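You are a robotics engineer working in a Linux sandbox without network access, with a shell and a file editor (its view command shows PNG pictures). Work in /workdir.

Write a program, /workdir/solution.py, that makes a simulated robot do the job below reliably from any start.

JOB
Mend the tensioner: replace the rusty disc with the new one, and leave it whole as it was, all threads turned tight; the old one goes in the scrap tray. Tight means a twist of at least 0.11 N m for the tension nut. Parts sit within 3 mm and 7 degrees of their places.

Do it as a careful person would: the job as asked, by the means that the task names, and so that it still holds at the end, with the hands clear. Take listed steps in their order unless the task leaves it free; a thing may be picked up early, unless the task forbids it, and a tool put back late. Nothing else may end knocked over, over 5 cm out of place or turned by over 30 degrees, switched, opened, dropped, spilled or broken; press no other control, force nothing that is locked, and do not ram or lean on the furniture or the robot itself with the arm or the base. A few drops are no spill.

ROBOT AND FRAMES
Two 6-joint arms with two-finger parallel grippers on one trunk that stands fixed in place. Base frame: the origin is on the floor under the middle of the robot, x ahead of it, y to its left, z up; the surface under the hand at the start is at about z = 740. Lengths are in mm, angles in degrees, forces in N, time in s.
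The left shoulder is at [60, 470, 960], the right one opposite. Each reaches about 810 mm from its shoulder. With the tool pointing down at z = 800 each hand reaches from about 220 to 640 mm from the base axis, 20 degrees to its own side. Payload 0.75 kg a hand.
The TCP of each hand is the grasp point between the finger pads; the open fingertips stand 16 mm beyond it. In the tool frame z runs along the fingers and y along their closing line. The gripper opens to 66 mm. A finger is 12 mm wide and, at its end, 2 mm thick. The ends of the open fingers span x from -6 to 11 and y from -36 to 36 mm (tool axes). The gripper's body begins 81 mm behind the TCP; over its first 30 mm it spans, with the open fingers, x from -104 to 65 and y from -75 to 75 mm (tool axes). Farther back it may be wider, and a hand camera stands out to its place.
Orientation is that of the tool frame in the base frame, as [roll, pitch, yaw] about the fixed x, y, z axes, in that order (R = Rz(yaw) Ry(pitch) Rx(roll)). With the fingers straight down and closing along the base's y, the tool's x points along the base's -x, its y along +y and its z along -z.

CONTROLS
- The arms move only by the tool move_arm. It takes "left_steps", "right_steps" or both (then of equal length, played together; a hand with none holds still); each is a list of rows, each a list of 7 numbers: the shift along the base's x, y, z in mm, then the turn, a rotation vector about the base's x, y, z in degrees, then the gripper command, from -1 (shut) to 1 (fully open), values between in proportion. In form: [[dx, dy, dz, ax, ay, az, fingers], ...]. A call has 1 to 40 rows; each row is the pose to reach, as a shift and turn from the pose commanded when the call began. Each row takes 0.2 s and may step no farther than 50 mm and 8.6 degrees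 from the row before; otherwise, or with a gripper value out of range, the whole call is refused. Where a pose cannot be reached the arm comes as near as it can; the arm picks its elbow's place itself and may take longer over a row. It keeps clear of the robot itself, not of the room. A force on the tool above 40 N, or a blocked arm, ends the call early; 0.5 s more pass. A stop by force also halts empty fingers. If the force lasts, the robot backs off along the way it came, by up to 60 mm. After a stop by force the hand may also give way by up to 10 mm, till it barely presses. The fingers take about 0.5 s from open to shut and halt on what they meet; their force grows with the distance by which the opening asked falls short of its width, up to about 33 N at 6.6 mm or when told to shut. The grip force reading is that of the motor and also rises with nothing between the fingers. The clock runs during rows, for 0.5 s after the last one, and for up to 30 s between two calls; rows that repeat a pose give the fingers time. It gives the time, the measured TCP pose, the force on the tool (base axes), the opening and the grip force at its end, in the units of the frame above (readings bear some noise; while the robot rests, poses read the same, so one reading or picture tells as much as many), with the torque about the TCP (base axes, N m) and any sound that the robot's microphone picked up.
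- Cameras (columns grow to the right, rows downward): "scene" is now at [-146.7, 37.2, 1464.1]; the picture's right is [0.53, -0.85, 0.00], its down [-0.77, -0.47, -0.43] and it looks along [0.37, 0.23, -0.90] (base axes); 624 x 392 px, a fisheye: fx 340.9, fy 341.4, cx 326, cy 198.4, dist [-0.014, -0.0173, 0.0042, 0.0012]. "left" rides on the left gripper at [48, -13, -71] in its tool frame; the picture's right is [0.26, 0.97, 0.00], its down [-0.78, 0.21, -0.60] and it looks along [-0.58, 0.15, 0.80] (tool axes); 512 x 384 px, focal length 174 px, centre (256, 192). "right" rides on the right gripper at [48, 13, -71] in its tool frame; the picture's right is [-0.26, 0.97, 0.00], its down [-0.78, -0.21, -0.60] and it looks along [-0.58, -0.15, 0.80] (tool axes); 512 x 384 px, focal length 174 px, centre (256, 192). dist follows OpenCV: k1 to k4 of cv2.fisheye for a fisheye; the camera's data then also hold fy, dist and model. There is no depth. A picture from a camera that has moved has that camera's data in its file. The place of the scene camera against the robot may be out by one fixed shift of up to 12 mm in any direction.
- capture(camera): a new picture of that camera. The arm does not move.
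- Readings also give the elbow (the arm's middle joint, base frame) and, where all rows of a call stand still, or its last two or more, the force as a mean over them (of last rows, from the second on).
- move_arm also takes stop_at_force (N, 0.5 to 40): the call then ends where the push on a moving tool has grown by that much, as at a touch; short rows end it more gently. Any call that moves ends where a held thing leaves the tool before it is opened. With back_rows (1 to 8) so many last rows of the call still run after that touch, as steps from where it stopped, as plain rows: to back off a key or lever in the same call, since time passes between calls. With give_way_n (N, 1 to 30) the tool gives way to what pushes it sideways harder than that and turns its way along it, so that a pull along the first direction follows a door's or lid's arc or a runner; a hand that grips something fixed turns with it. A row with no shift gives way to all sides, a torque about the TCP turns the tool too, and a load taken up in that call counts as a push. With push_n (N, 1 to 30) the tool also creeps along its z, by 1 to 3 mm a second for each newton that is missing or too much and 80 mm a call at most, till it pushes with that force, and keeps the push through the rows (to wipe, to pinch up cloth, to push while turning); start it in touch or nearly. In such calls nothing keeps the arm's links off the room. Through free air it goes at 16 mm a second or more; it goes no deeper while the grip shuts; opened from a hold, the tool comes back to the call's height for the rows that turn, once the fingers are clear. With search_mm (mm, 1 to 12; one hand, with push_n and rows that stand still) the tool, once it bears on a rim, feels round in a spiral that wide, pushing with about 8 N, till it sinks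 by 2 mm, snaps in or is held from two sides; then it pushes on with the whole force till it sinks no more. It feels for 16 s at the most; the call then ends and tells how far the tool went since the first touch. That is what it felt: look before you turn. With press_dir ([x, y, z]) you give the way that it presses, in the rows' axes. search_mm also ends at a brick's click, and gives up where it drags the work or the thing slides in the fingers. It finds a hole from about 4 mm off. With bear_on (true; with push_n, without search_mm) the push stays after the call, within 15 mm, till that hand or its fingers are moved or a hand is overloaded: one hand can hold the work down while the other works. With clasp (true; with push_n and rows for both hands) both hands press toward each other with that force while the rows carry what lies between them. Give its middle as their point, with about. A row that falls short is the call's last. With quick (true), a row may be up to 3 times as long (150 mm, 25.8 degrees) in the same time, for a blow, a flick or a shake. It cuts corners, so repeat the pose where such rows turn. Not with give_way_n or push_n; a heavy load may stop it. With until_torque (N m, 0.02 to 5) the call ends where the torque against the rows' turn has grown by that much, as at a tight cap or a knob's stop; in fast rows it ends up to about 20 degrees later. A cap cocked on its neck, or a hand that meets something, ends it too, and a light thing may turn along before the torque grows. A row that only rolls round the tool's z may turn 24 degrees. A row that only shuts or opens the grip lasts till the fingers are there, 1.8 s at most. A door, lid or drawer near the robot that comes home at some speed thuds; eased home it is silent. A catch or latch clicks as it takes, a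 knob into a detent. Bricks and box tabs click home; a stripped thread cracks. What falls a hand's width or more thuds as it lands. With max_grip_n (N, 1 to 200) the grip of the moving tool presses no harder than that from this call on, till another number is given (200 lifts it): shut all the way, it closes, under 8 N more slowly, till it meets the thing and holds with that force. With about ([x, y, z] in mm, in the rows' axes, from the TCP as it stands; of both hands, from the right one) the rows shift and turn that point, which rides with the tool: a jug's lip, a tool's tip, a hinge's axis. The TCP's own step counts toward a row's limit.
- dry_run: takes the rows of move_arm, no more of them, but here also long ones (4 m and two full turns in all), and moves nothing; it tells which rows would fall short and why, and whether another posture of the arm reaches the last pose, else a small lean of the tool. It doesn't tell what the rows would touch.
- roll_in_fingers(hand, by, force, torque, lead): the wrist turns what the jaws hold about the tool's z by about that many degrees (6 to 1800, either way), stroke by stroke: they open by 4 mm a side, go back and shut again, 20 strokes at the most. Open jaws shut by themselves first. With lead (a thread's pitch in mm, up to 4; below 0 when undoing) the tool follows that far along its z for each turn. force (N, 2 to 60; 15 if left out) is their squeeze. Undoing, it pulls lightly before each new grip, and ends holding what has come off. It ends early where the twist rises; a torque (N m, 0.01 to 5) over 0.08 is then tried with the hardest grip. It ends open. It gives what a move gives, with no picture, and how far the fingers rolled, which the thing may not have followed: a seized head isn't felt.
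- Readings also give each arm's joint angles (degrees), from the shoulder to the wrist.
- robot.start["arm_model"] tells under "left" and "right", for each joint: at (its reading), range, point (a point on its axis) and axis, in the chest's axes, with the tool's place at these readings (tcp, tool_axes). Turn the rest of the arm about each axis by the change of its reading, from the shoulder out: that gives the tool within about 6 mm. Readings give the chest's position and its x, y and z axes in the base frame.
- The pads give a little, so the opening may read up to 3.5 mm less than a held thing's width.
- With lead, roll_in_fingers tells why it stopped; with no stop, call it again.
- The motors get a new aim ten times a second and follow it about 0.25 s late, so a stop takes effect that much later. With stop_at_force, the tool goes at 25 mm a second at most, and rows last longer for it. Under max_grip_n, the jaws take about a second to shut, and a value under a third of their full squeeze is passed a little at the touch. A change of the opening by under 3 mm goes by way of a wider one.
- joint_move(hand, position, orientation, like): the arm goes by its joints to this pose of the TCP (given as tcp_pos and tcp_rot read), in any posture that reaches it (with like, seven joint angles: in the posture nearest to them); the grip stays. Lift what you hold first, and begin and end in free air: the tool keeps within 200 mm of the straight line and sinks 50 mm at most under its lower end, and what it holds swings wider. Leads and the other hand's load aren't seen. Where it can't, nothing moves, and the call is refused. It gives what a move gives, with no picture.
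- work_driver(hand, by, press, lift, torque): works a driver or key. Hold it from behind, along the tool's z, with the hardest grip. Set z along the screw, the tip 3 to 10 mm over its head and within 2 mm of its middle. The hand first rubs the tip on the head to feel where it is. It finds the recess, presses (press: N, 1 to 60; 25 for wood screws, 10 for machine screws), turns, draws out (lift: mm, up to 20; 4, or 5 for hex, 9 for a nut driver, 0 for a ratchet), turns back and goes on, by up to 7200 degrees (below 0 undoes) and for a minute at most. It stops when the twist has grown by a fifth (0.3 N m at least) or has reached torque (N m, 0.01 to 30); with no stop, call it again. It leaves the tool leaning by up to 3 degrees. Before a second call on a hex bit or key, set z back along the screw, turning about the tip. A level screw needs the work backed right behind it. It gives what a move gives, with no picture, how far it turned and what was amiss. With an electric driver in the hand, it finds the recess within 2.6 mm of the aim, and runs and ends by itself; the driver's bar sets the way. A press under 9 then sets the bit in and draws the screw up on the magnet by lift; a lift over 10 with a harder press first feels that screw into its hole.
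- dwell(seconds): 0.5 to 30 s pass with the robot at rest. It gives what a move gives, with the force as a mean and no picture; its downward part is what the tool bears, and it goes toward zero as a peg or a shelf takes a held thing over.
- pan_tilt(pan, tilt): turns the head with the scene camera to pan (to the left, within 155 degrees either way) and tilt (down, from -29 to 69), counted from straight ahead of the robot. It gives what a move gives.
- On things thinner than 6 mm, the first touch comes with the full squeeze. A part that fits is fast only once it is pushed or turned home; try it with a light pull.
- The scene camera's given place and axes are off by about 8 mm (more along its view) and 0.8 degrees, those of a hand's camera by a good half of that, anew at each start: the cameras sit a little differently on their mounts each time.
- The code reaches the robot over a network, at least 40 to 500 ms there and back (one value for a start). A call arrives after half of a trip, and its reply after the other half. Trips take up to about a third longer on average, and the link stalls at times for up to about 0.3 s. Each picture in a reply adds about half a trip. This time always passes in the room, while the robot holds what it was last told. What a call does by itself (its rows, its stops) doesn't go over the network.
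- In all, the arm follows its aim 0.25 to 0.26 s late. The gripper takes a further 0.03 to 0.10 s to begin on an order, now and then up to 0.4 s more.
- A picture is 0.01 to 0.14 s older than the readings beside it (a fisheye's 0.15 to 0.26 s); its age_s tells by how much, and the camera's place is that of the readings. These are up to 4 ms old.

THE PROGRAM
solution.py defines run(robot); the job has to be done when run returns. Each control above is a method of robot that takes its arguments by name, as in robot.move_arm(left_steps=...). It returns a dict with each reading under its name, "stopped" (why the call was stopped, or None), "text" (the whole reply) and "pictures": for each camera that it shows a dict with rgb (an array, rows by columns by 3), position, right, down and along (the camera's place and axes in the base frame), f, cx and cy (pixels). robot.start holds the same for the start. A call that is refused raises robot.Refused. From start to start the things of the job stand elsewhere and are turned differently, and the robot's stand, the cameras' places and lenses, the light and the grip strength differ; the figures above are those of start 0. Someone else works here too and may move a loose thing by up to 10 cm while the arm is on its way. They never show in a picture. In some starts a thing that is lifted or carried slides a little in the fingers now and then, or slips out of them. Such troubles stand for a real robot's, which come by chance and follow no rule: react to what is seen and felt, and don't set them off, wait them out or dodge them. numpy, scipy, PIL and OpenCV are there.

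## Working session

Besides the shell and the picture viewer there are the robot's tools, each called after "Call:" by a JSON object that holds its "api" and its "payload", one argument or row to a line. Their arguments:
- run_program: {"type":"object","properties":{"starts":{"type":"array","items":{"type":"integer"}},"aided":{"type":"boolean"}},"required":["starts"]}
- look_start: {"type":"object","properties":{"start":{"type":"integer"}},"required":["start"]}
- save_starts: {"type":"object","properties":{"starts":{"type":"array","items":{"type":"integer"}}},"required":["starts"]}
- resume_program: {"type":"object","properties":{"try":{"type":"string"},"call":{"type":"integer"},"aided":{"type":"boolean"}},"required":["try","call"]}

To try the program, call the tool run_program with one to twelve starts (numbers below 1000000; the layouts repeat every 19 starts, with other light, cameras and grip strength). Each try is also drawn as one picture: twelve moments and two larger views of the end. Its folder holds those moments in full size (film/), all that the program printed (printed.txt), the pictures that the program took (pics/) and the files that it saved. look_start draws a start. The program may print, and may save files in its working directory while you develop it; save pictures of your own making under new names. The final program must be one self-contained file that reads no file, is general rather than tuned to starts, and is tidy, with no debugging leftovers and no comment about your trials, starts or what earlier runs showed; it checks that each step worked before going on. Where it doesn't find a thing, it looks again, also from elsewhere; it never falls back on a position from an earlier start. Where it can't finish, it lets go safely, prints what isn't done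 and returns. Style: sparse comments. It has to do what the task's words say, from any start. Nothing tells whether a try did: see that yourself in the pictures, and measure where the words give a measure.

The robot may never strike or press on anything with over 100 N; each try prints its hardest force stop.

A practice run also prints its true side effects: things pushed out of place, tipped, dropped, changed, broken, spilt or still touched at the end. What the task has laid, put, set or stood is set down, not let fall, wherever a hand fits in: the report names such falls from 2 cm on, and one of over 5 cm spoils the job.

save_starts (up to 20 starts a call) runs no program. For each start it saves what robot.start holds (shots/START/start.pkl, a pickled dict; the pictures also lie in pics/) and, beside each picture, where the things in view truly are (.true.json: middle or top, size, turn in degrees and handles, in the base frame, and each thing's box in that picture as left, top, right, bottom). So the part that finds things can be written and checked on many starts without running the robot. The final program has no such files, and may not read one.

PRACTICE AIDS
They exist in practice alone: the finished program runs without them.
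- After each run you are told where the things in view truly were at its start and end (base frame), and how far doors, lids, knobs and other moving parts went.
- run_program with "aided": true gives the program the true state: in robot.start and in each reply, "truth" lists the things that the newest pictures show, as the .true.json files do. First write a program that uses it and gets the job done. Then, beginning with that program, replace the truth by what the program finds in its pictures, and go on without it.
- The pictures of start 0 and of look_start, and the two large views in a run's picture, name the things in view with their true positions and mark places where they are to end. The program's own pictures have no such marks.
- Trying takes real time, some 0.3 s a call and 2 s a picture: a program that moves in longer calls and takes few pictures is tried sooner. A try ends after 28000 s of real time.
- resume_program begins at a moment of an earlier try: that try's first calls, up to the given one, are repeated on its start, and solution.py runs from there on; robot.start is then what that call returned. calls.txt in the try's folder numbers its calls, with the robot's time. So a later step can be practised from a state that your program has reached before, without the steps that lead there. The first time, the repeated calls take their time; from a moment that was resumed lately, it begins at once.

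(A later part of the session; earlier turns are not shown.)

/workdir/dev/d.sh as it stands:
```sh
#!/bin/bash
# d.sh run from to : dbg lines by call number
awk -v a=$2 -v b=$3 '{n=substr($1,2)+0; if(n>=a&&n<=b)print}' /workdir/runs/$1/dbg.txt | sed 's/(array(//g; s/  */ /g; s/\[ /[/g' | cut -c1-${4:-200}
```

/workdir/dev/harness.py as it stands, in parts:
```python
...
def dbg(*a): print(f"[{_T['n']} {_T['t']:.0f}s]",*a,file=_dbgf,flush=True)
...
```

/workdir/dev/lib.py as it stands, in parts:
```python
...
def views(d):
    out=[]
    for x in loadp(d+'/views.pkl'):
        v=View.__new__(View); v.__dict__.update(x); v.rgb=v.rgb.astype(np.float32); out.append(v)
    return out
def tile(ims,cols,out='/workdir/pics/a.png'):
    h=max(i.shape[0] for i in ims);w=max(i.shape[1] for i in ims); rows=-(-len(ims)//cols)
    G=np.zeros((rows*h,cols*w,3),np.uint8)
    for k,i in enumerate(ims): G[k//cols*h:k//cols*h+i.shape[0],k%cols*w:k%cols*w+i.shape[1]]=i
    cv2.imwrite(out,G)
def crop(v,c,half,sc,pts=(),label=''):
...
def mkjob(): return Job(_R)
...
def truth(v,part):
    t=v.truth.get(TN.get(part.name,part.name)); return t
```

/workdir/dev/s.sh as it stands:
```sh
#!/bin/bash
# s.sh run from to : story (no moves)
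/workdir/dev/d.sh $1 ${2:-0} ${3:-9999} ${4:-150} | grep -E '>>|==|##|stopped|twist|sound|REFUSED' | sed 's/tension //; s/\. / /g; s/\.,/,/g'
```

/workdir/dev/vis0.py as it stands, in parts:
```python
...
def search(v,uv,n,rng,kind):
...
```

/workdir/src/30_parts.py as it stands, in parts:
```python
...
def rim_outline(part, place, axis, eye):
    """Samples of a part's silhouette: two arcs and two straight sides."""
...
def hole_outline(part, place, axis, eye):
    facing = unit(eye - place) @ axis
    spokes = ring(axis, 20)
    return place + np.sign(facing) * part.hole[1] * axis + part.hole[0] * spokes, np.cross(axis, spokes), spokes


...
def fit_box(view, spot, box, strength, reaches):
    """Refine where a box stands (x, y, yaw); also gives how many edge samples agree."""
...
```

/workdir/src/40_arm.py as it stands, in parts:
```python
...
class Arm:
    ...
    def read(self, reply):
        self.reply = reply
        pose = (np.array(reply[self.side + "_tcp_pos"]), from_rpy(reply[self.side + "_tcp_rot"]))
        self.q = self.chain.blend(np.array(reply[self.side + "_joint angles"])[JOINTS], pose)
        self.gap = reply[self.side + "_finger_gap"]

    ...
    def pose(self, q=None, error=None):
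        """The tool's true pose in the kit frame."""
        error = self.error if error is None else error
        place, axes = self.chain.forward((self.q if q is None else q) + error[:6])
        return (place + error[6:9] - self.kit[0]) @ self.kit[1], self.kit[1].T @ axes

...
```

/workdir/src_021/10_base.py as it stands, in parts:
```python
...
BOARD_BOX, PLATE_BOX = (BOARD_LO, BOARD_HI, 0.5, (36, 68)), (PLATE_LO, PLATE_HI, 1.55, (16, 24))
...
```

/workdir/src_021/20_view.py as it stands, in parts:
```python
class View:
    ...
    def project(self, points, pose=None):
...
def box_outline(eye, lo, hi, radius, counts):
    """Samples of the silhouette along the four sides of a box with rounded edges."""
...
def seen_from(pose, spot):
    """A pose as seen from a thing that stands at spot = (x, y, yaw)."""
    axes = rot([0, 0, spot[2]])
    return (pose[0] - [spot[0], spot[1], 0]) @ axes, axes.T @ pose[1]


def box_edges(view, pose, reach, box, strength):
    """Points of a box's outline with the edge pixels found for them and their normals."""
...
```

```bash
cd /workdir && dev/s.sh 023_start8 314 400 140 | grep -v -E "tray|rusty" | head -60; dev/s.sh 023_start8 118 172 140 | grep  -E "new disc" | head -30
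```

```text
[315 691s] == on_post nut False [169, 41, 748.]), -134.0, 180) 0.30
[317 695s] == see nut False [169, 41, 748.]), -134.0, 180) 0.76
[319 702s] == see nut False [169, 41, 748.]), -134.0, 180) 0.67
[321 710s] == see nut False [169, 41, 748.]), -134.0, 180) 0.62
[323 717s] == see nut False [169, 41, 748.]), -134.0, 180) 0.41
[325 725s] == see nut False [169, 41, 748.]), -134.0, 180) 0.61
[329 739s] == see nut True err [-2.3 0 -0.3] tilt 0/180 0.59
[329 739s] >> pick nut
[335 758s] == see nut False [169, 41, 748.]), -134.0, 180) 0.46
[335 758s] == see nut False [169, 41, 748.]), -134.0, 180) 0.33
[335 758s] >> locate nut
[337 765s] == on_post nut False [169, 41, 748.]), -134.0, 180) 0.27
[339 769s] == see nut False [169, 41, 748.]), -134.0, 180) 0.31
[341 776s] == see nut False [169, 41, 748.]), -134.0, 180) 0.91
[343 784s] == see nut False [169, 41, 748.]), -134.0, 180) 0.50
[345 791s] == see nut False [169, 41, 748.]), -134.0, 180) 0.50
[347 800s] == see nut False [169, 41, 748.]), -134.0, 180) 0.33
[351 813s] == see nut False [169, 41, 748.]), -134.0, 180) 0.49
[353 820s] == see nut False [169, 41, 748.]), -134.0, 180) 0.67
[355 828s] == see nut False [169, 41, 748.]), -134.0, 180) 0.46
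[357 836s] == see nut False [169, 41, 748.]), -134.0, 180) 0.39
[359 845s] == see nut False [169, 41, 748.]), -134.0, 180) 0.50
[363 858s] == on_post nut False [169, 41, 748.]), -134.0, 180) 0.21
[365 862s] == see nut False [169, 41, 748.]), -134.0, 180) 0.36
[367 869s] == see nut False [169, 41, 748.]), -134.0, 180) 0.91
[369 876s] == see nut False [169, 41, 748.]), -134.0, 180) 0.62
[371 883s] == see nut False [169, 41, 748.]), -134.0, 180) 0.39
[373 892s] == see nut True err [1.2 2.5 -0.6] tilt 0/180 0.76
[373 892s] >> pick nut
[376 903s] == see nut True err [1.4 0 -1.9] tilt 0/180 0.51
[382 912s] == see nut False [169, 41, 748.]), -134.0, 180) 0.39
[382 912s] ## SLIP in pick nut pick gap 46.4 [[169, 41, 748.]), -134.0, 180)]
[385 920s] >> locate nut
[387 924s] == on_post nut False [169, 41, 748.]), -134.0, 180) 0.27
[389 928s] == see nut False [169, 41, 748.]), -134.0, 180) 0.71
[391 935s] == see nut False [169, 41, 748.]), -134.0, 180) 0.56
[393 943s] == see nut False [169, 41, 748.]), -134.0, 180) 0.59
[395 950s] == see nut False [169, 41, 748.]), -134.0, 180) 0.37
[397 958s] == see nut False [169, 41, 748.]), -134.0, 180) 0.62
[120 262s] >> pick new disc
[127 283s] == see new disc False [67, 196, 751.]), 41.0, 24) 0.59
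[127 283s] == see new disc False [67, 196, 751.]), 41.0, 24) 0.25
[127 283s] >> locate new disc
[131 298s] == on_post new disc False [67, 196, 751.]), 41.0, 24) 0.00
[133 302s] == see new disc False [67, 196, 751.]), 41.0, 24) 0.22
[135 308s] == see new disc False [67, 196, 751.]), 41.0, 24) 0.24
[137 314s] == see new disc False [67, 196, 751.]), 41.0, 24) 0.04
[139 320s] == see new disc False [67, 196, 751.]), 41.0, 24) 0.02
[141 328s] == see new disc False [67, 196, 751.]), 41.0, 24) 0.16
[145 340s] == see new disc False [67, 196, 751.]), 41.0, 24) 0.16
[147 345s] == see new disc False [67, 196, 751.]), 41.0, 24) 0.18
[149 353s] == see new disc False [67, 196, 751.]), 41.0, 24) 0.08
[151 359s] == see new disc False [67, 196, 751.]), 41.0, 24) 0.13
[153 367s] == see new disc False [67, 196, 751.]), 41.0, 24) 0.13
[157 379s] == on_post new disc False [67, 196, 751.]), 41.0, 24) 0.00
[159 383s] == see new disc False [67, 196, 751.]), 41.0, 24) 0.36
[161 391s] == see new disc False [67, 196, 751.]), 41.0, 24) 0.27
[163 397s] == see new disc False [67, 196, 751.]), 41.0, 24) 0.11
[165 403s] == see new disc False [67, 196, 751.]), 41.0, 24) 0.33
[167 410s] == see new disc False [67, 196, 751.]), 41.0, 24) 0.11
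[171 422s] == see new disc True err [0.1 -0.6 1.8] tilt 25/24 0.79
[171 422s] >> pick new disc
```

```bash
cd /workdir && dev/d.sh 023_start9 55 161 250 | sed 's/dq.*F /F /; s/shift.*tilt/tilt/' | grep -v -E "stops so far[^,]*, the hardest at 40 N'\]$" | awk 'NR<=16 || /^\[(9[6-9]|10[0-9]|11[0-9]|14[6-9]|15[0-9]|16[01]) /' | cut -c1-200
```

```text
[55 101s] mv r 1 tcp [2.6 -1.8 853.4] err [0.2 0.6 -1.4] F [18.3, 21.8, 0.1] g 44.5
[58 108s] mv r 4 tcp [0.6 -4.3 852. ] err [-1.2 -1.4 -4.9] F [6.2, 7.8, -6.4] g 28.8
[59 108s] look right 104/24 tcp [0.48 -2.38 851.96] tilt [3.52 4.51] gap 28.8 block [1.44 -1.5 -1.44] [1., -2., 797.]), -91.0, 0)
[59 108s] == on_post tension nut True err [0.1 0.1 -1.2] tilt 0/0 [1., -2., 849.]), 134.0, 0) 0.68
[61 113s] mv r 1 tcp [1.7 -2. 854.1] err [0.1 0.4 -1.2] F [8.0, 9.6, -1.7] g 43.8
[64 120s] mv r 4 tcp [21.5 -13.7 860.6] err [5.3 -3.5 -1. ] F [23.9, 22.7, 2.2] g 25.0
[65 120s] look right 71/4 tcp [21.11 -11.56 860.46] tilt [5.6 5.21] gap 25.0 block [7.47 -0.84 0.98] [14., 2., 795.]), -94.0, 0)
[65 120s] == on_post tension nut False [14., 2., 846.]), 137.0, 0) 0.20
[65 120s] ## SLIP in unscrew nut_height gap 25.0 []
[67 122s] mv r 2 tcp [20.3 -11.3 884.6] err [-0.1 0.2 3.4] F [5.5, 4.3, 1.0] g 43.8
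[68 123s] >> locate tension nut
[69 128s] mv r 19 tcp [6.6 -2.4 888.7] err [0.3 -0.1 2.5] F [-14.2, -17.8, -6.3] g 65.6
[70 128s] look right 115/37 tcp [7.01 -0.54 888.86] tilt [4.24 5.56] gap 65.6 block [14.6 0.58 -3.33] [14., 2., 795.]), -94.0, 0)
[70 128s] == on_post tension nut True err [0.9 -1.4 0.7] tilt 0/0 [14., 2., 846.]), 137.0, 0) 0.83
[70 128s] >> pull_off tension nut
[72 133s] mv r 7 tcp [14.6 0. 877.6] err [0.2 -0.3 -2.9] F [20.3, 24.7, 1.9] g 44.7
[97 177s] look right 109/37 tcp [15.39 0.69 852.42] tilt [4.06 5.09] gap 29.2 block [17.26 1.68 2.82] [16., 3., 796.]), -87.0, 2)
[97 177s] == on_post tension nut True err [0.3 0. -0. ] tilt 0/2 [15., 2., 849.]), 6.0, 2) 0.72
[99 182s] mv r 1 tcp [17.1 0.9 859.8] err [-0.2 0.2 3.3] F [-15.3, -17.7, -3.9] g 44.2
[100 183s] mv r 1 tcp [17.2 0.2 854.5] err [-0.1 -0.5 -2. ] F [-1.7, -2.5, -3.0] g 44.2
[103 190s] ! move_arm stopped in row 7 (right hand): the force on the tool passed its limit at 40 N (the readings are from after the stop); the commanded pose is now the measured one ['stops so far: 1
[103 190s] mv r 4 tcp [20.6 -4.8 852.9] err [0.3 -2.2 -8.1] F [8.8, 10.8, 1.6] g 28.9
[104 190s] look right 102/34 tcp [20.49 -2.78 852.79] tilt [4.59 5.31] gap 28.9 block [19.24 1.94 4.04] [18., 4., 796.]), -86.0, 1)
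[104 190s] == on_post tension nut True err [0.5 -1.5 1.6] tilt 0/1 [17., 4., 849.]), 151.0, 1) 0.82
[106 193s] mv r 4 tcp [19.8 -5.7 853.7] err [-0.6 -2.9 -6.1] F [-4.3, -4.5, -6.4] g 29.1
[107 193s] look right 96/26 tcp [19.75 -3.45 853.43] tilt [4.31 4.94] gap 29.1 block [18.21 1.9 3.59] [17., 3., 796.]), -86.0, 1)
[107 193s] == on_post tension nut True err [0.7 -0.9 0.9] tilt 0/1 [16., 3., 850.]), 151.0, 1) 0.77
[109 197s] mv r 1 tcp [18.1 0.5 859.8] err [-0.1 -0.4 1.5] F [-15.8, -18.0, -4.7] g 43.7
[112 204s] ! move_arm stopped in row 3 (right hand): the held thing left the tool; the commanded pose is now the measured one ['stops so far: 1, the hardest at 40 N', 'stopped in row 3 (right hand): t
[112 204s] mv r 4 tcp [37. -14. 865.8] err [5.2 -5. -7.1] F [-3.8, -4.7, -0.1] g 15.4
[113 204s] look right 54/13 tcp [37.13 -12.29 865.86] tilt [6.61 5.81] gap 15.4 block [24.63 4.7 7.24] [29., 7., 795.]), -82.0, 0)
[113 204s] == on_post tension nut False [29., 7., 849.]), -146.0, 0) 0.18
[113 204s] ## SLIP in unscrew nut_height gap 15.4 []
[116 208s] mv r 2 tcp [38.2 -13.5 880.3] err [-0.8 -0.1 -0.8] F [-13.8, -15.5, -6.1] g 43.9
[117 208s] >> locate tension nut
[118 214s] mv r 19 tcp [23.9 2.4 886.5] err [1.1 -0.1 0.4] F [12.3, 14.5, 3.1] g 66.1
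[119 214s] look right 101/30 tcp [24.58 4.02 886.84] tilt [6.98 8.63] gap 66.1 block [24.66 4.45 7.44] [29., 7., 795.]), -82.0, 0)
[119 214s] == on_post tension nut False [29., 7., 848.]), -161.0, 0) 0.18
[147 308s] mv r 35 tcp [27.7 5. 885.3] err [0.3 0.8 -0.6] F [17.4, 21.8, 3.3] g 66.1
[148 308s] look right 99/31 tcp [28.73 5.53 884.86] tilt [7.54 9.35] gap 66.1 block [29.69 5.59 7.79] [29., 7., 795.]), -82.0, 0)
[148 308s] == on_post tension nut True err [1.5 -1.3 0.3] tilt 0/0 [29., 7., 848.]), -161.0, 0) 0.86
[148 308s] >> pull_off tension nut
[150 313s] mv r 9 tcp [28.7 5.5 880.6] err [-0.5 0.6 0.1] F [16.7, 20.3, 1.4] g 44.3
[151 313s] look right 88/31 tcp [29.33 6.05 879.87] tilt [7.89 9.45] gap 44.3 block [29.7 5.49 7.94] [29., 7., 795.]), -82.0, 0)
[151 313s] == on_post tension nut True err [1.4 -1.5 0.3] tilt 0/0 [29., 7., 848.]), -161.0, 0) 0.86
[151 313s] >> unscrew
[153 316s] mv r 2 tcp [29.2 4.2 857.6] err [-0.3 0. 1.9] F [-16.6, -18.9, -4.2] g 44.3
[154 318s] mv r 1 tcp [29.8 4.8 855.4] err [0.3 0.6 -0.3] F [18.3, 21.8, 1.2] g 44.3
[155 319s] mv r 1 tcp [29.7 4.4 856.7] err [0.2 0.2 1. ] F [0.9, 0.7, -1.7] g 44.3
[158 326s] mv r 4 tcp [28.4 4.6 865.7] err [-0.3 0. 2.1] F [-16.0, -17.8, -5.6] g 30.9
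[159 326s] look right 90/41 tcp [28.33 5.76 865.92] tilt [6.82 8.29] gap 30.9 block [30.13 5.46 7.94] [30., 7., 795.]), -82.0, 0)
[159 326s] == on_post tension nut True err [0. 0. 0.1] tilt 0/8 [29., 6., 859.]), -19.0, 8) 0.59
[161 328s] look right 89/41 tcp [28.52 6.02 867.03] tilt [6.95 8.32] gap 30.7 block [30.08 5.48 8.01] [30., 7., 795.]), -82.0, 0)
[161 328s] == in_hand tension nut [-0.05 -0.3 7.55] off 2.7 err [0.7 0.3 -0.3] tilt 10/8 0.75
[161 328s] >> park tension nut
```

```bash
cd /workdir && cat > /tmp/t.py <<'X'
exec(open('/workdir/dev/lib.py').read())
ims=[]
for d,ns in (('023_start9',(59,65,113,119)),('021_start28',(65,)),('023_start8',(289,310,127))):
    for v in views('runs/'+d):
        if v.n in ns:
            t=v.truth['tensioner block']
            print(d,v.n,v.block,t[0][:2],t[1]+90,[fit_box(v,v.block,PLATE_BOX,plate_edge,r) for r in ((3,2),(24,16,10,6,3,2))])
            o=box_outline(seen_from(v.pose,v.block)[0],*PLATE_BOX)[0]
            e=box_edges(v,seen_from(v.pose,v.block),10,PLATE_BOX,plate_edge)
            ims.append(crop(v,(256,192),160,1.25,[(v.project(o,seen_from(v.pose,v.block)),(0,0,255)),(e[1],(0,255,0))],f'{d} {v.n}'))
tile(ims,4)
X
python3 /tmp/t.py
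```

```text
023_start9 59 [ 1.44 -1.5  -1.44] [ 1. -2.] -1.0 [(array([ 1.41, -1.52, -1.47]), np.int64(34)), (array([ 1.4 , -1.53, -1.5 ]), np.int64(34))]
023_start9 65 [ 7.47 -0.84  0.98] [14.  2.] -4.0 [(array([10.67,  0.72, -3.89]), np.int64(10)), (array([ 8.39, 46.72, 13.87]), np.int64(11))]
023_start9 113 [24.63  4.7   7.24] [29.  7.] 8.0 [(array([24.54,  4.69,  7.83]), np.int64(13)), (array([24.82, 56.05,  5.05]), np.int64(14))]
023_start9 119 [24.66  4.45  7.44] [29.  7.] 8.0 [(array([24.65,  4.45,  7.47]), np.int64(30)), (array([24.65,  4.45,  7.48]), np.int64(30))]
021_start28 65 [ 4.07 -4.38 -6.13] [  3. -11.] -6.0 [(array([ 4.09, -4.38, -6.25]), np.int64(34)), (array([  3.35, -11.14,  -6.31]), np.int64(40))]
023_start8 127 [ 1.22 -0.42  0.68] [1. 0.] 1.0 [(array([ 1.22, -0.42,  0.68]), np.int64(0)), (array([ 1.22, -0.42,  0.68]), np.int64(0))]
023_start8 289 [1.38 0.34 0.41] [0. 0.] 1.0 [(array([1.39, 0.35, 0.39]), np.int64(24)), (array([1.39, 0.35, 0.37]), np.int64(24))]
023_start8 310 [1.34 0.73 0.73] [1. 0.] 1.0 [(array([1.36, 0.71, 0.78]), np.int64(47)), (array([1.36, 0.73, 0.77]), np.int64(47))]
```

View /workdir/pics/a.png

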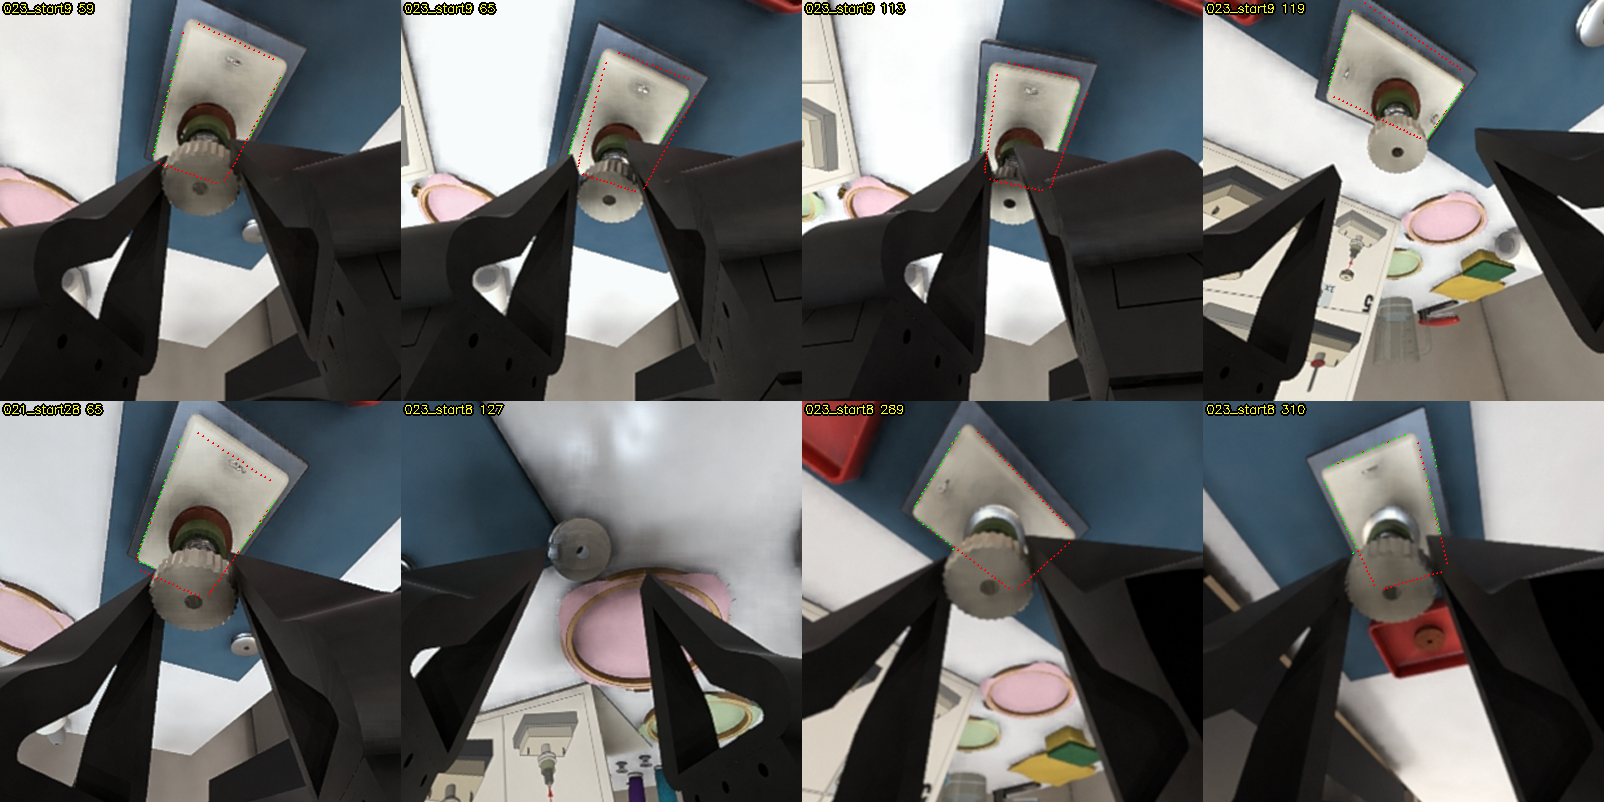

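```bash
cd /workdir && for a in "12 175 179" "7 212 216" "9 298 302" "9 318 330"; do set -- $a; dev/s.sh 023_start$1 $2 $3 | grep in_hand; done; cat > /tmp/t.py <<'X'
exec(open('/workdir/dev/lib.py').read())
ims=[]; job=mkjob(); p=job.spring
for d,ns in (('023_start12',(177,179)),('023_start7',(214,216)),('023_start9',(300,302,322,330))):
    for v in views('runs/'+d):
        if v.n in ns:
            pl=v.tool[0]+v.tool[1]@v.held[1]; ax=v.tool[1]@v.held[2]
            pts=[(v.project(rim_outline(p,pl,ax,v.pose[0])[0]),(0,0,255)),(v.project(hole_outline(p,pl,ax,v.pose[0])[0]),(0,255,0))]
            ims.append(crop(v,v.project(pl),37,4,pts,f'{d} {v.n}'))
tile(ims,4)
X
python3 /tmp/t.py; dev/d.sh 023_start8 290 304 250 | sed 's/.*dq/dq/; s/F .*//' | head -16
```

```text
[177 321s] == in_hand spring [2.83 0.21 14.2 ] off 0.4 err [-0.9 -0.3 1.9] tilt 0/1 0.82
[179 325s] == in_hand spring [0.17 0.09 15.53] off 44.6 err [1.2 1.4 0.1] tilt 44/0 0.59
[214 382s] == in_hand spring [0.97 0.06 16.58] off 13.8 err [0.1 1.6 -2 ] tilt 14/1 0.78
[216 387s] == in_hand spring [-1.29 -0.07 19.29] off 32.0 err [2.2 4.5 -3.4] tilt 19/12 0.57
[300 559s] == in_hand spring [5.66 0.07 12.75] off 4.6 err [-0.3 -0.5 1.6] tilt 0/1 0.84
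[302 563s] == in_hand spring [2.92 -0.34 18.44] off 22.0 err [2.4 3 -3.5] tilt 16/2 0.75
[320 590s] == in_hand spring [4.34 -0.03 13.37] off 4.5 err [-0.4 0.5 1.1] tilt 0/0 0.78
[322 595s] == in_hand spring [4.27 0.02 13.43] off 4.1 err [-0 0.4 1 ] tilt 3/3 0.56
[330 608s] == in_hand spring [3.27 0.1 15.87] off 26.1 err [1.7 2 -1.1] tilt 20/4 0.76
dq [-0.09 0. 0. 0. -0.82 0. ] miss [0.1 -0.05 -0.01 0.13 0.38 -0.13] 
dq [-0.15 0. 0. 0. -0.34 0. ] miss [0.17 -0.01 0.04 -0.02 0.25 0.01] 
dq [-0.16 0. 0. 0. -0.3 0. ] miss [0.16 0. 0. 0. 0.3 0. ] 
dq [-0.16 0. 0. 0. -0.3 0. ] miss [0.17 -0. -0.01 0. 0.3 0. ] 
dq [-0.17 0. 0. 0. -0.28 0. ] miss [0.16 -0.02 0.04 -0.01 0.2 -0. ] 
dq [-0.16 0. 0. 0. -0.25 0. ] miss [0.16 -0.01 0.01 0. 0.23 0. ] 
dq [-0.16 0. 0. 0. -0.24 0. ] miss [0.16 -0.01 -0.01 -0. 0.24 -0. ] 
dq [-0.15 0. 0. 0. -0.22 0. ] miss [0.16 -0. -0.01 0. 0.23 0. ] 
dq [-0.16 0. 0. 0. -0.2 0. ] miss [0.16 0. 0. 0. 0.2 0. ] 
dq [-0.16 0. 0. 0. -0.2 0. ] miss [0.16 -0. -0.02 -0. 0.2 -0. ] 
dq [-0.16 0. 0. 0. -0.17 0. ] miss [0.16 -0.02 0.01 -0. 0.15 0. ] 
dq [-0.16 0. 0. 0. -0.16 0. ] miss [0.17 -0.01 -0.01 -0.05 0.16 0.01] 
dq [-0.15 0. 0. 0. -0.15 0. ] miss [0.15 0. 0. 0. 0.15 0. ] 
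dq [-0.15 0. 0. 0. -0.15 0. ] miss [0.13 0.01 -0.03 -0. 0.13 -0. ] 
dq [-0.13 0. 0. 0. -0.1 0. ] miss [0.07 -0.02 -0.05 -0.01 -0.05 -0.02] 
```

View /workdir/pics/a.png

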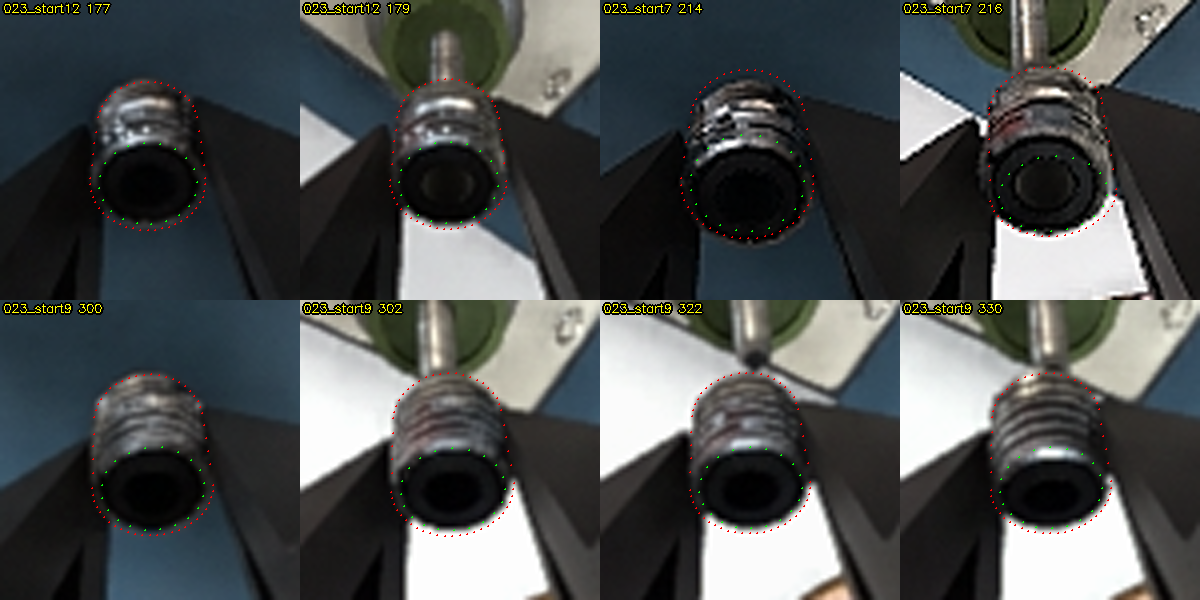

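```bash
cd /workdir && cat > dev/contact.py <<'X'
import re,glob,sys,numpy as np
f=lambda s:np.array([float(x) for x in s.split()])
for d in sorted(sum([glob.glob('/workdir/runs/'+a+'*') for a in sys.argv[2:]],[])):
    cur=None; h=None
    for l in open(d+'/dbg.txt'):
        m=re.search(r'== in_hand .*? \[(.*?)\]',l)
        if m: h=f(m[1]); cur and cur.append('L')
        m=re.search(r'mv . (\d+) tcp \[(.*?)\] err \[(.*?)\]',l)
        if m and cur: e=f(m[3]); cur.append('%.1f'%(f(m[2])[2]-h[2]-800)+('' if m[1]=='1' else '(%s|%.1f,%.1f)'%(m[1],np.hypot(*e[:2]),e[2])))
        if '>> put_on' in l and sys.argv[1] in l: cur=[d[-11:]]
        elif '>>' in l and cur: print(*cur,l.split()[3][:5]); cur=None
X
python3 dev/contact.py nut 021 023 | cut -c1-220; python3 dev/contact.py disc 021 023 | cut -c1-200
```

```text
/021_start0 52.7(17|1.8,-5.6) L 52.9 51.4 51.5 49.9 50.7 48.5(4|0.7,3.7) start
/021_start1 55.7(17|1.6,-2.7) L 53.4 51.3 51.4 51.5 48.8(5|1.5,4.0) start
021_start11 67.5(20|1.1,9.2) L 52.8 48.9 49.1 50.2 49.4(4|0.5,4.6) 49.0(4|0.8,5.2) start
021_start13 63.3(15|1.0,5.0) L 49.9 52.0 48.7(5|0.1,3.9) start
021_start17 64.9(15|1.9,6.7) L 54.0 53.7 49.1 49.8 48.9 49.0 49.2 48.9 48.9 49.2 49.1(4|1.1,4.4) start
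021_start18 60.9(24|1.6,2.6) L 54.0 52.3 50.4 48.9(4|0.1,4.1) start
021_start28 59.5(16|0.7,1.2) L 53.4 49.5 51.2 50.9 50.7 50.5 50.4 50.3 50.2 49.4(4|0.6,4.6) 49.4(4|1.0,5.6) start
/021_start3 64.8(16|1.7,6.4) L 51.6 51.9 50.2 48.8(4|0.6,4.0) start
/021_start5 68.3(15|1.1,9.9) L 52.7 49.9 50.1 50.0 50.2 50.3 50.7 51.1 51.5 49.2(5|0.2,4.3) start
/021_start8 54.2(17|1.0,-4.1) L 51.9 50.7 51.0 51.2 51.6 51.7 51.7 50.6(5|0.8,5.8) 50.5(5|1.0,6.8) start
/023_start0 56.2(17|1.5,-2.1) L 52.4 52.4 49.2 50.2 50.4 49.3(4|0.4,4.6) 49.2(4|1.1,5.4) start
023_start12 62.6(19|0.7,4.2) L 51.1 51.1 51.3 51.4 51.4 50.9 51.2 51.4 51.6 49.2(5|1.0,4.4) start
023_start14 62.8(16|3.2,4.5) L 51.9 51.0 49.3 49.1 51.4 52.9 51.3 50.5 50.7 50.9 51.4 51.8 52.2 52.1 52.5 48.5(6|1.2,3.7) start
023_start15 64.2(17|1.4,6.0) L 52.7 51.3 51.5 51.7 51.2 51.4 51.3 49.4(5|0.6,4.6) 49.2(4|0.7,5.4) start
/023_start6 66.3(16|1.2,8.0) L 51.5 50.9 49.5(5|0.3,4.7) 49.4(4|0.3,5.6) start
/023_start7 66.1(18|1.4,7.8) L 53.4 51.0 49.1(5|0.3,4.3) start
/023_start8 51.1(17|2.1,-7.2) L 51.8 51.7 51.7 51.8 51.8 51.8 51.9 52.0 52.0 52.1 52.2 52.3 52.3 52.3 52.7 51.0(6|2.0,6.2) 49.8(5|4.3,6.0) start
/023_start9 63.2(15|0.7,4.8) L 54.2 48.8 48.8 52.9 48.9 50.2 48.9(4|0.2,3.9) start
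/021_start0 59.6(25|0.9,4.2) L 49.8 48.0 47.9 46.8 47.1 41.8(4|1.1,-0.0) slide
/021_start1 54.5(32|1.0,-0.8) L 50.0 48.5 48.7 41.5(5|1.1,-0.3) slide
021_start11 63.3(15|1.3,8.0) L 48.2 47.3 47.4 49.4 47.6 47.8 48.1 40.9(5|0.6,-0.9) slide
021_start13 59.0(15|1.6,3.8) L 49.5 44.0 48.2 39.2(5|0.4,-2.6) slide
021_start17 55.4(18|2.1,-0.0) L 48.7 47.8 48.7 46.9 47.0 43.0(4|0.2,0.9) slide
021_start18 59.8(20|0.7,4.5) L 48.3 49.1 46.3 47.4 47.8 40.6(4|1.0,-1.1) slide
021_start28 62.9(20|0.8,7.3) L 53.1 46.4 47.1 49.1 40.8(5|0.8,-1.4) slide
/021_start3 61.3(19|1.7,5.8) L 49.0 47.9 48.6 48.7 48.9 49.0 49.3 39.8(5|0.2,-2.2) slide
/021_start5 60.4(16|1.4,5.0) L 50.8 46.4 49.0 43.1 46.0 50.5 50.0 44.9 50.9 38.6(7|0.9,-3.3) slide
/021_start8 52.5(22|1.8,-2.8) L 51.7 48.9 42.8(5|1.1,1.1) 42.7(2|1.0,2.0) slide
/023_start0 50.3(16|1.0,-5.2) L 50.9 46.4 48.5 42.0(5|0.9,0.0) slide
023_start12 52.0(18|1.2,-3.4) L 46.4 49.0 49.3 41.3(5|0.6,-0.7) slide
023_start14 54.0(18|1.9,-1.7) L 51.6 49.3 47.5 47.9 47.8 47.6 41.9(4|1.0,-0.3) slide
023_start15 53.0(25|1.7,-2.3) L 45.5 45.7 49.2 46.1 46.4 48.5 39.5(5|0.8,-2.3) slide
/023_start6 64.5(20|2.3,9.2) L 49.1 44.7 46.7 41.8(4|0.4,-0.1) slide
/023_start7 53.8(17|0.9,-1.5) L 51.2 51.1 52.6 47.8 48.7 48.5 48.2 41.3(5|0.6,-0.6) slide
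/023_start8 51.9(19|0.9,-3.7) L 52.3 46.9 47.3 47.6 39.2(4|0.6,-2.9) slide
/023_start9 56.9(18|1.0,0.9) L 53.1 47.0 48.3 46.9(4|2.6,4.4) 46.9(5|1.5,5.5) 53.7(4|0.9,-2.2) L 49.7 47.4 47.7 47.2 47.0(4|2.4,4.5) 47.0(5|2.2,5.6) 52.4(4|1.0,-3.5) L 54.5 49.3 50.7 47.6 49.4 49.1 40
```

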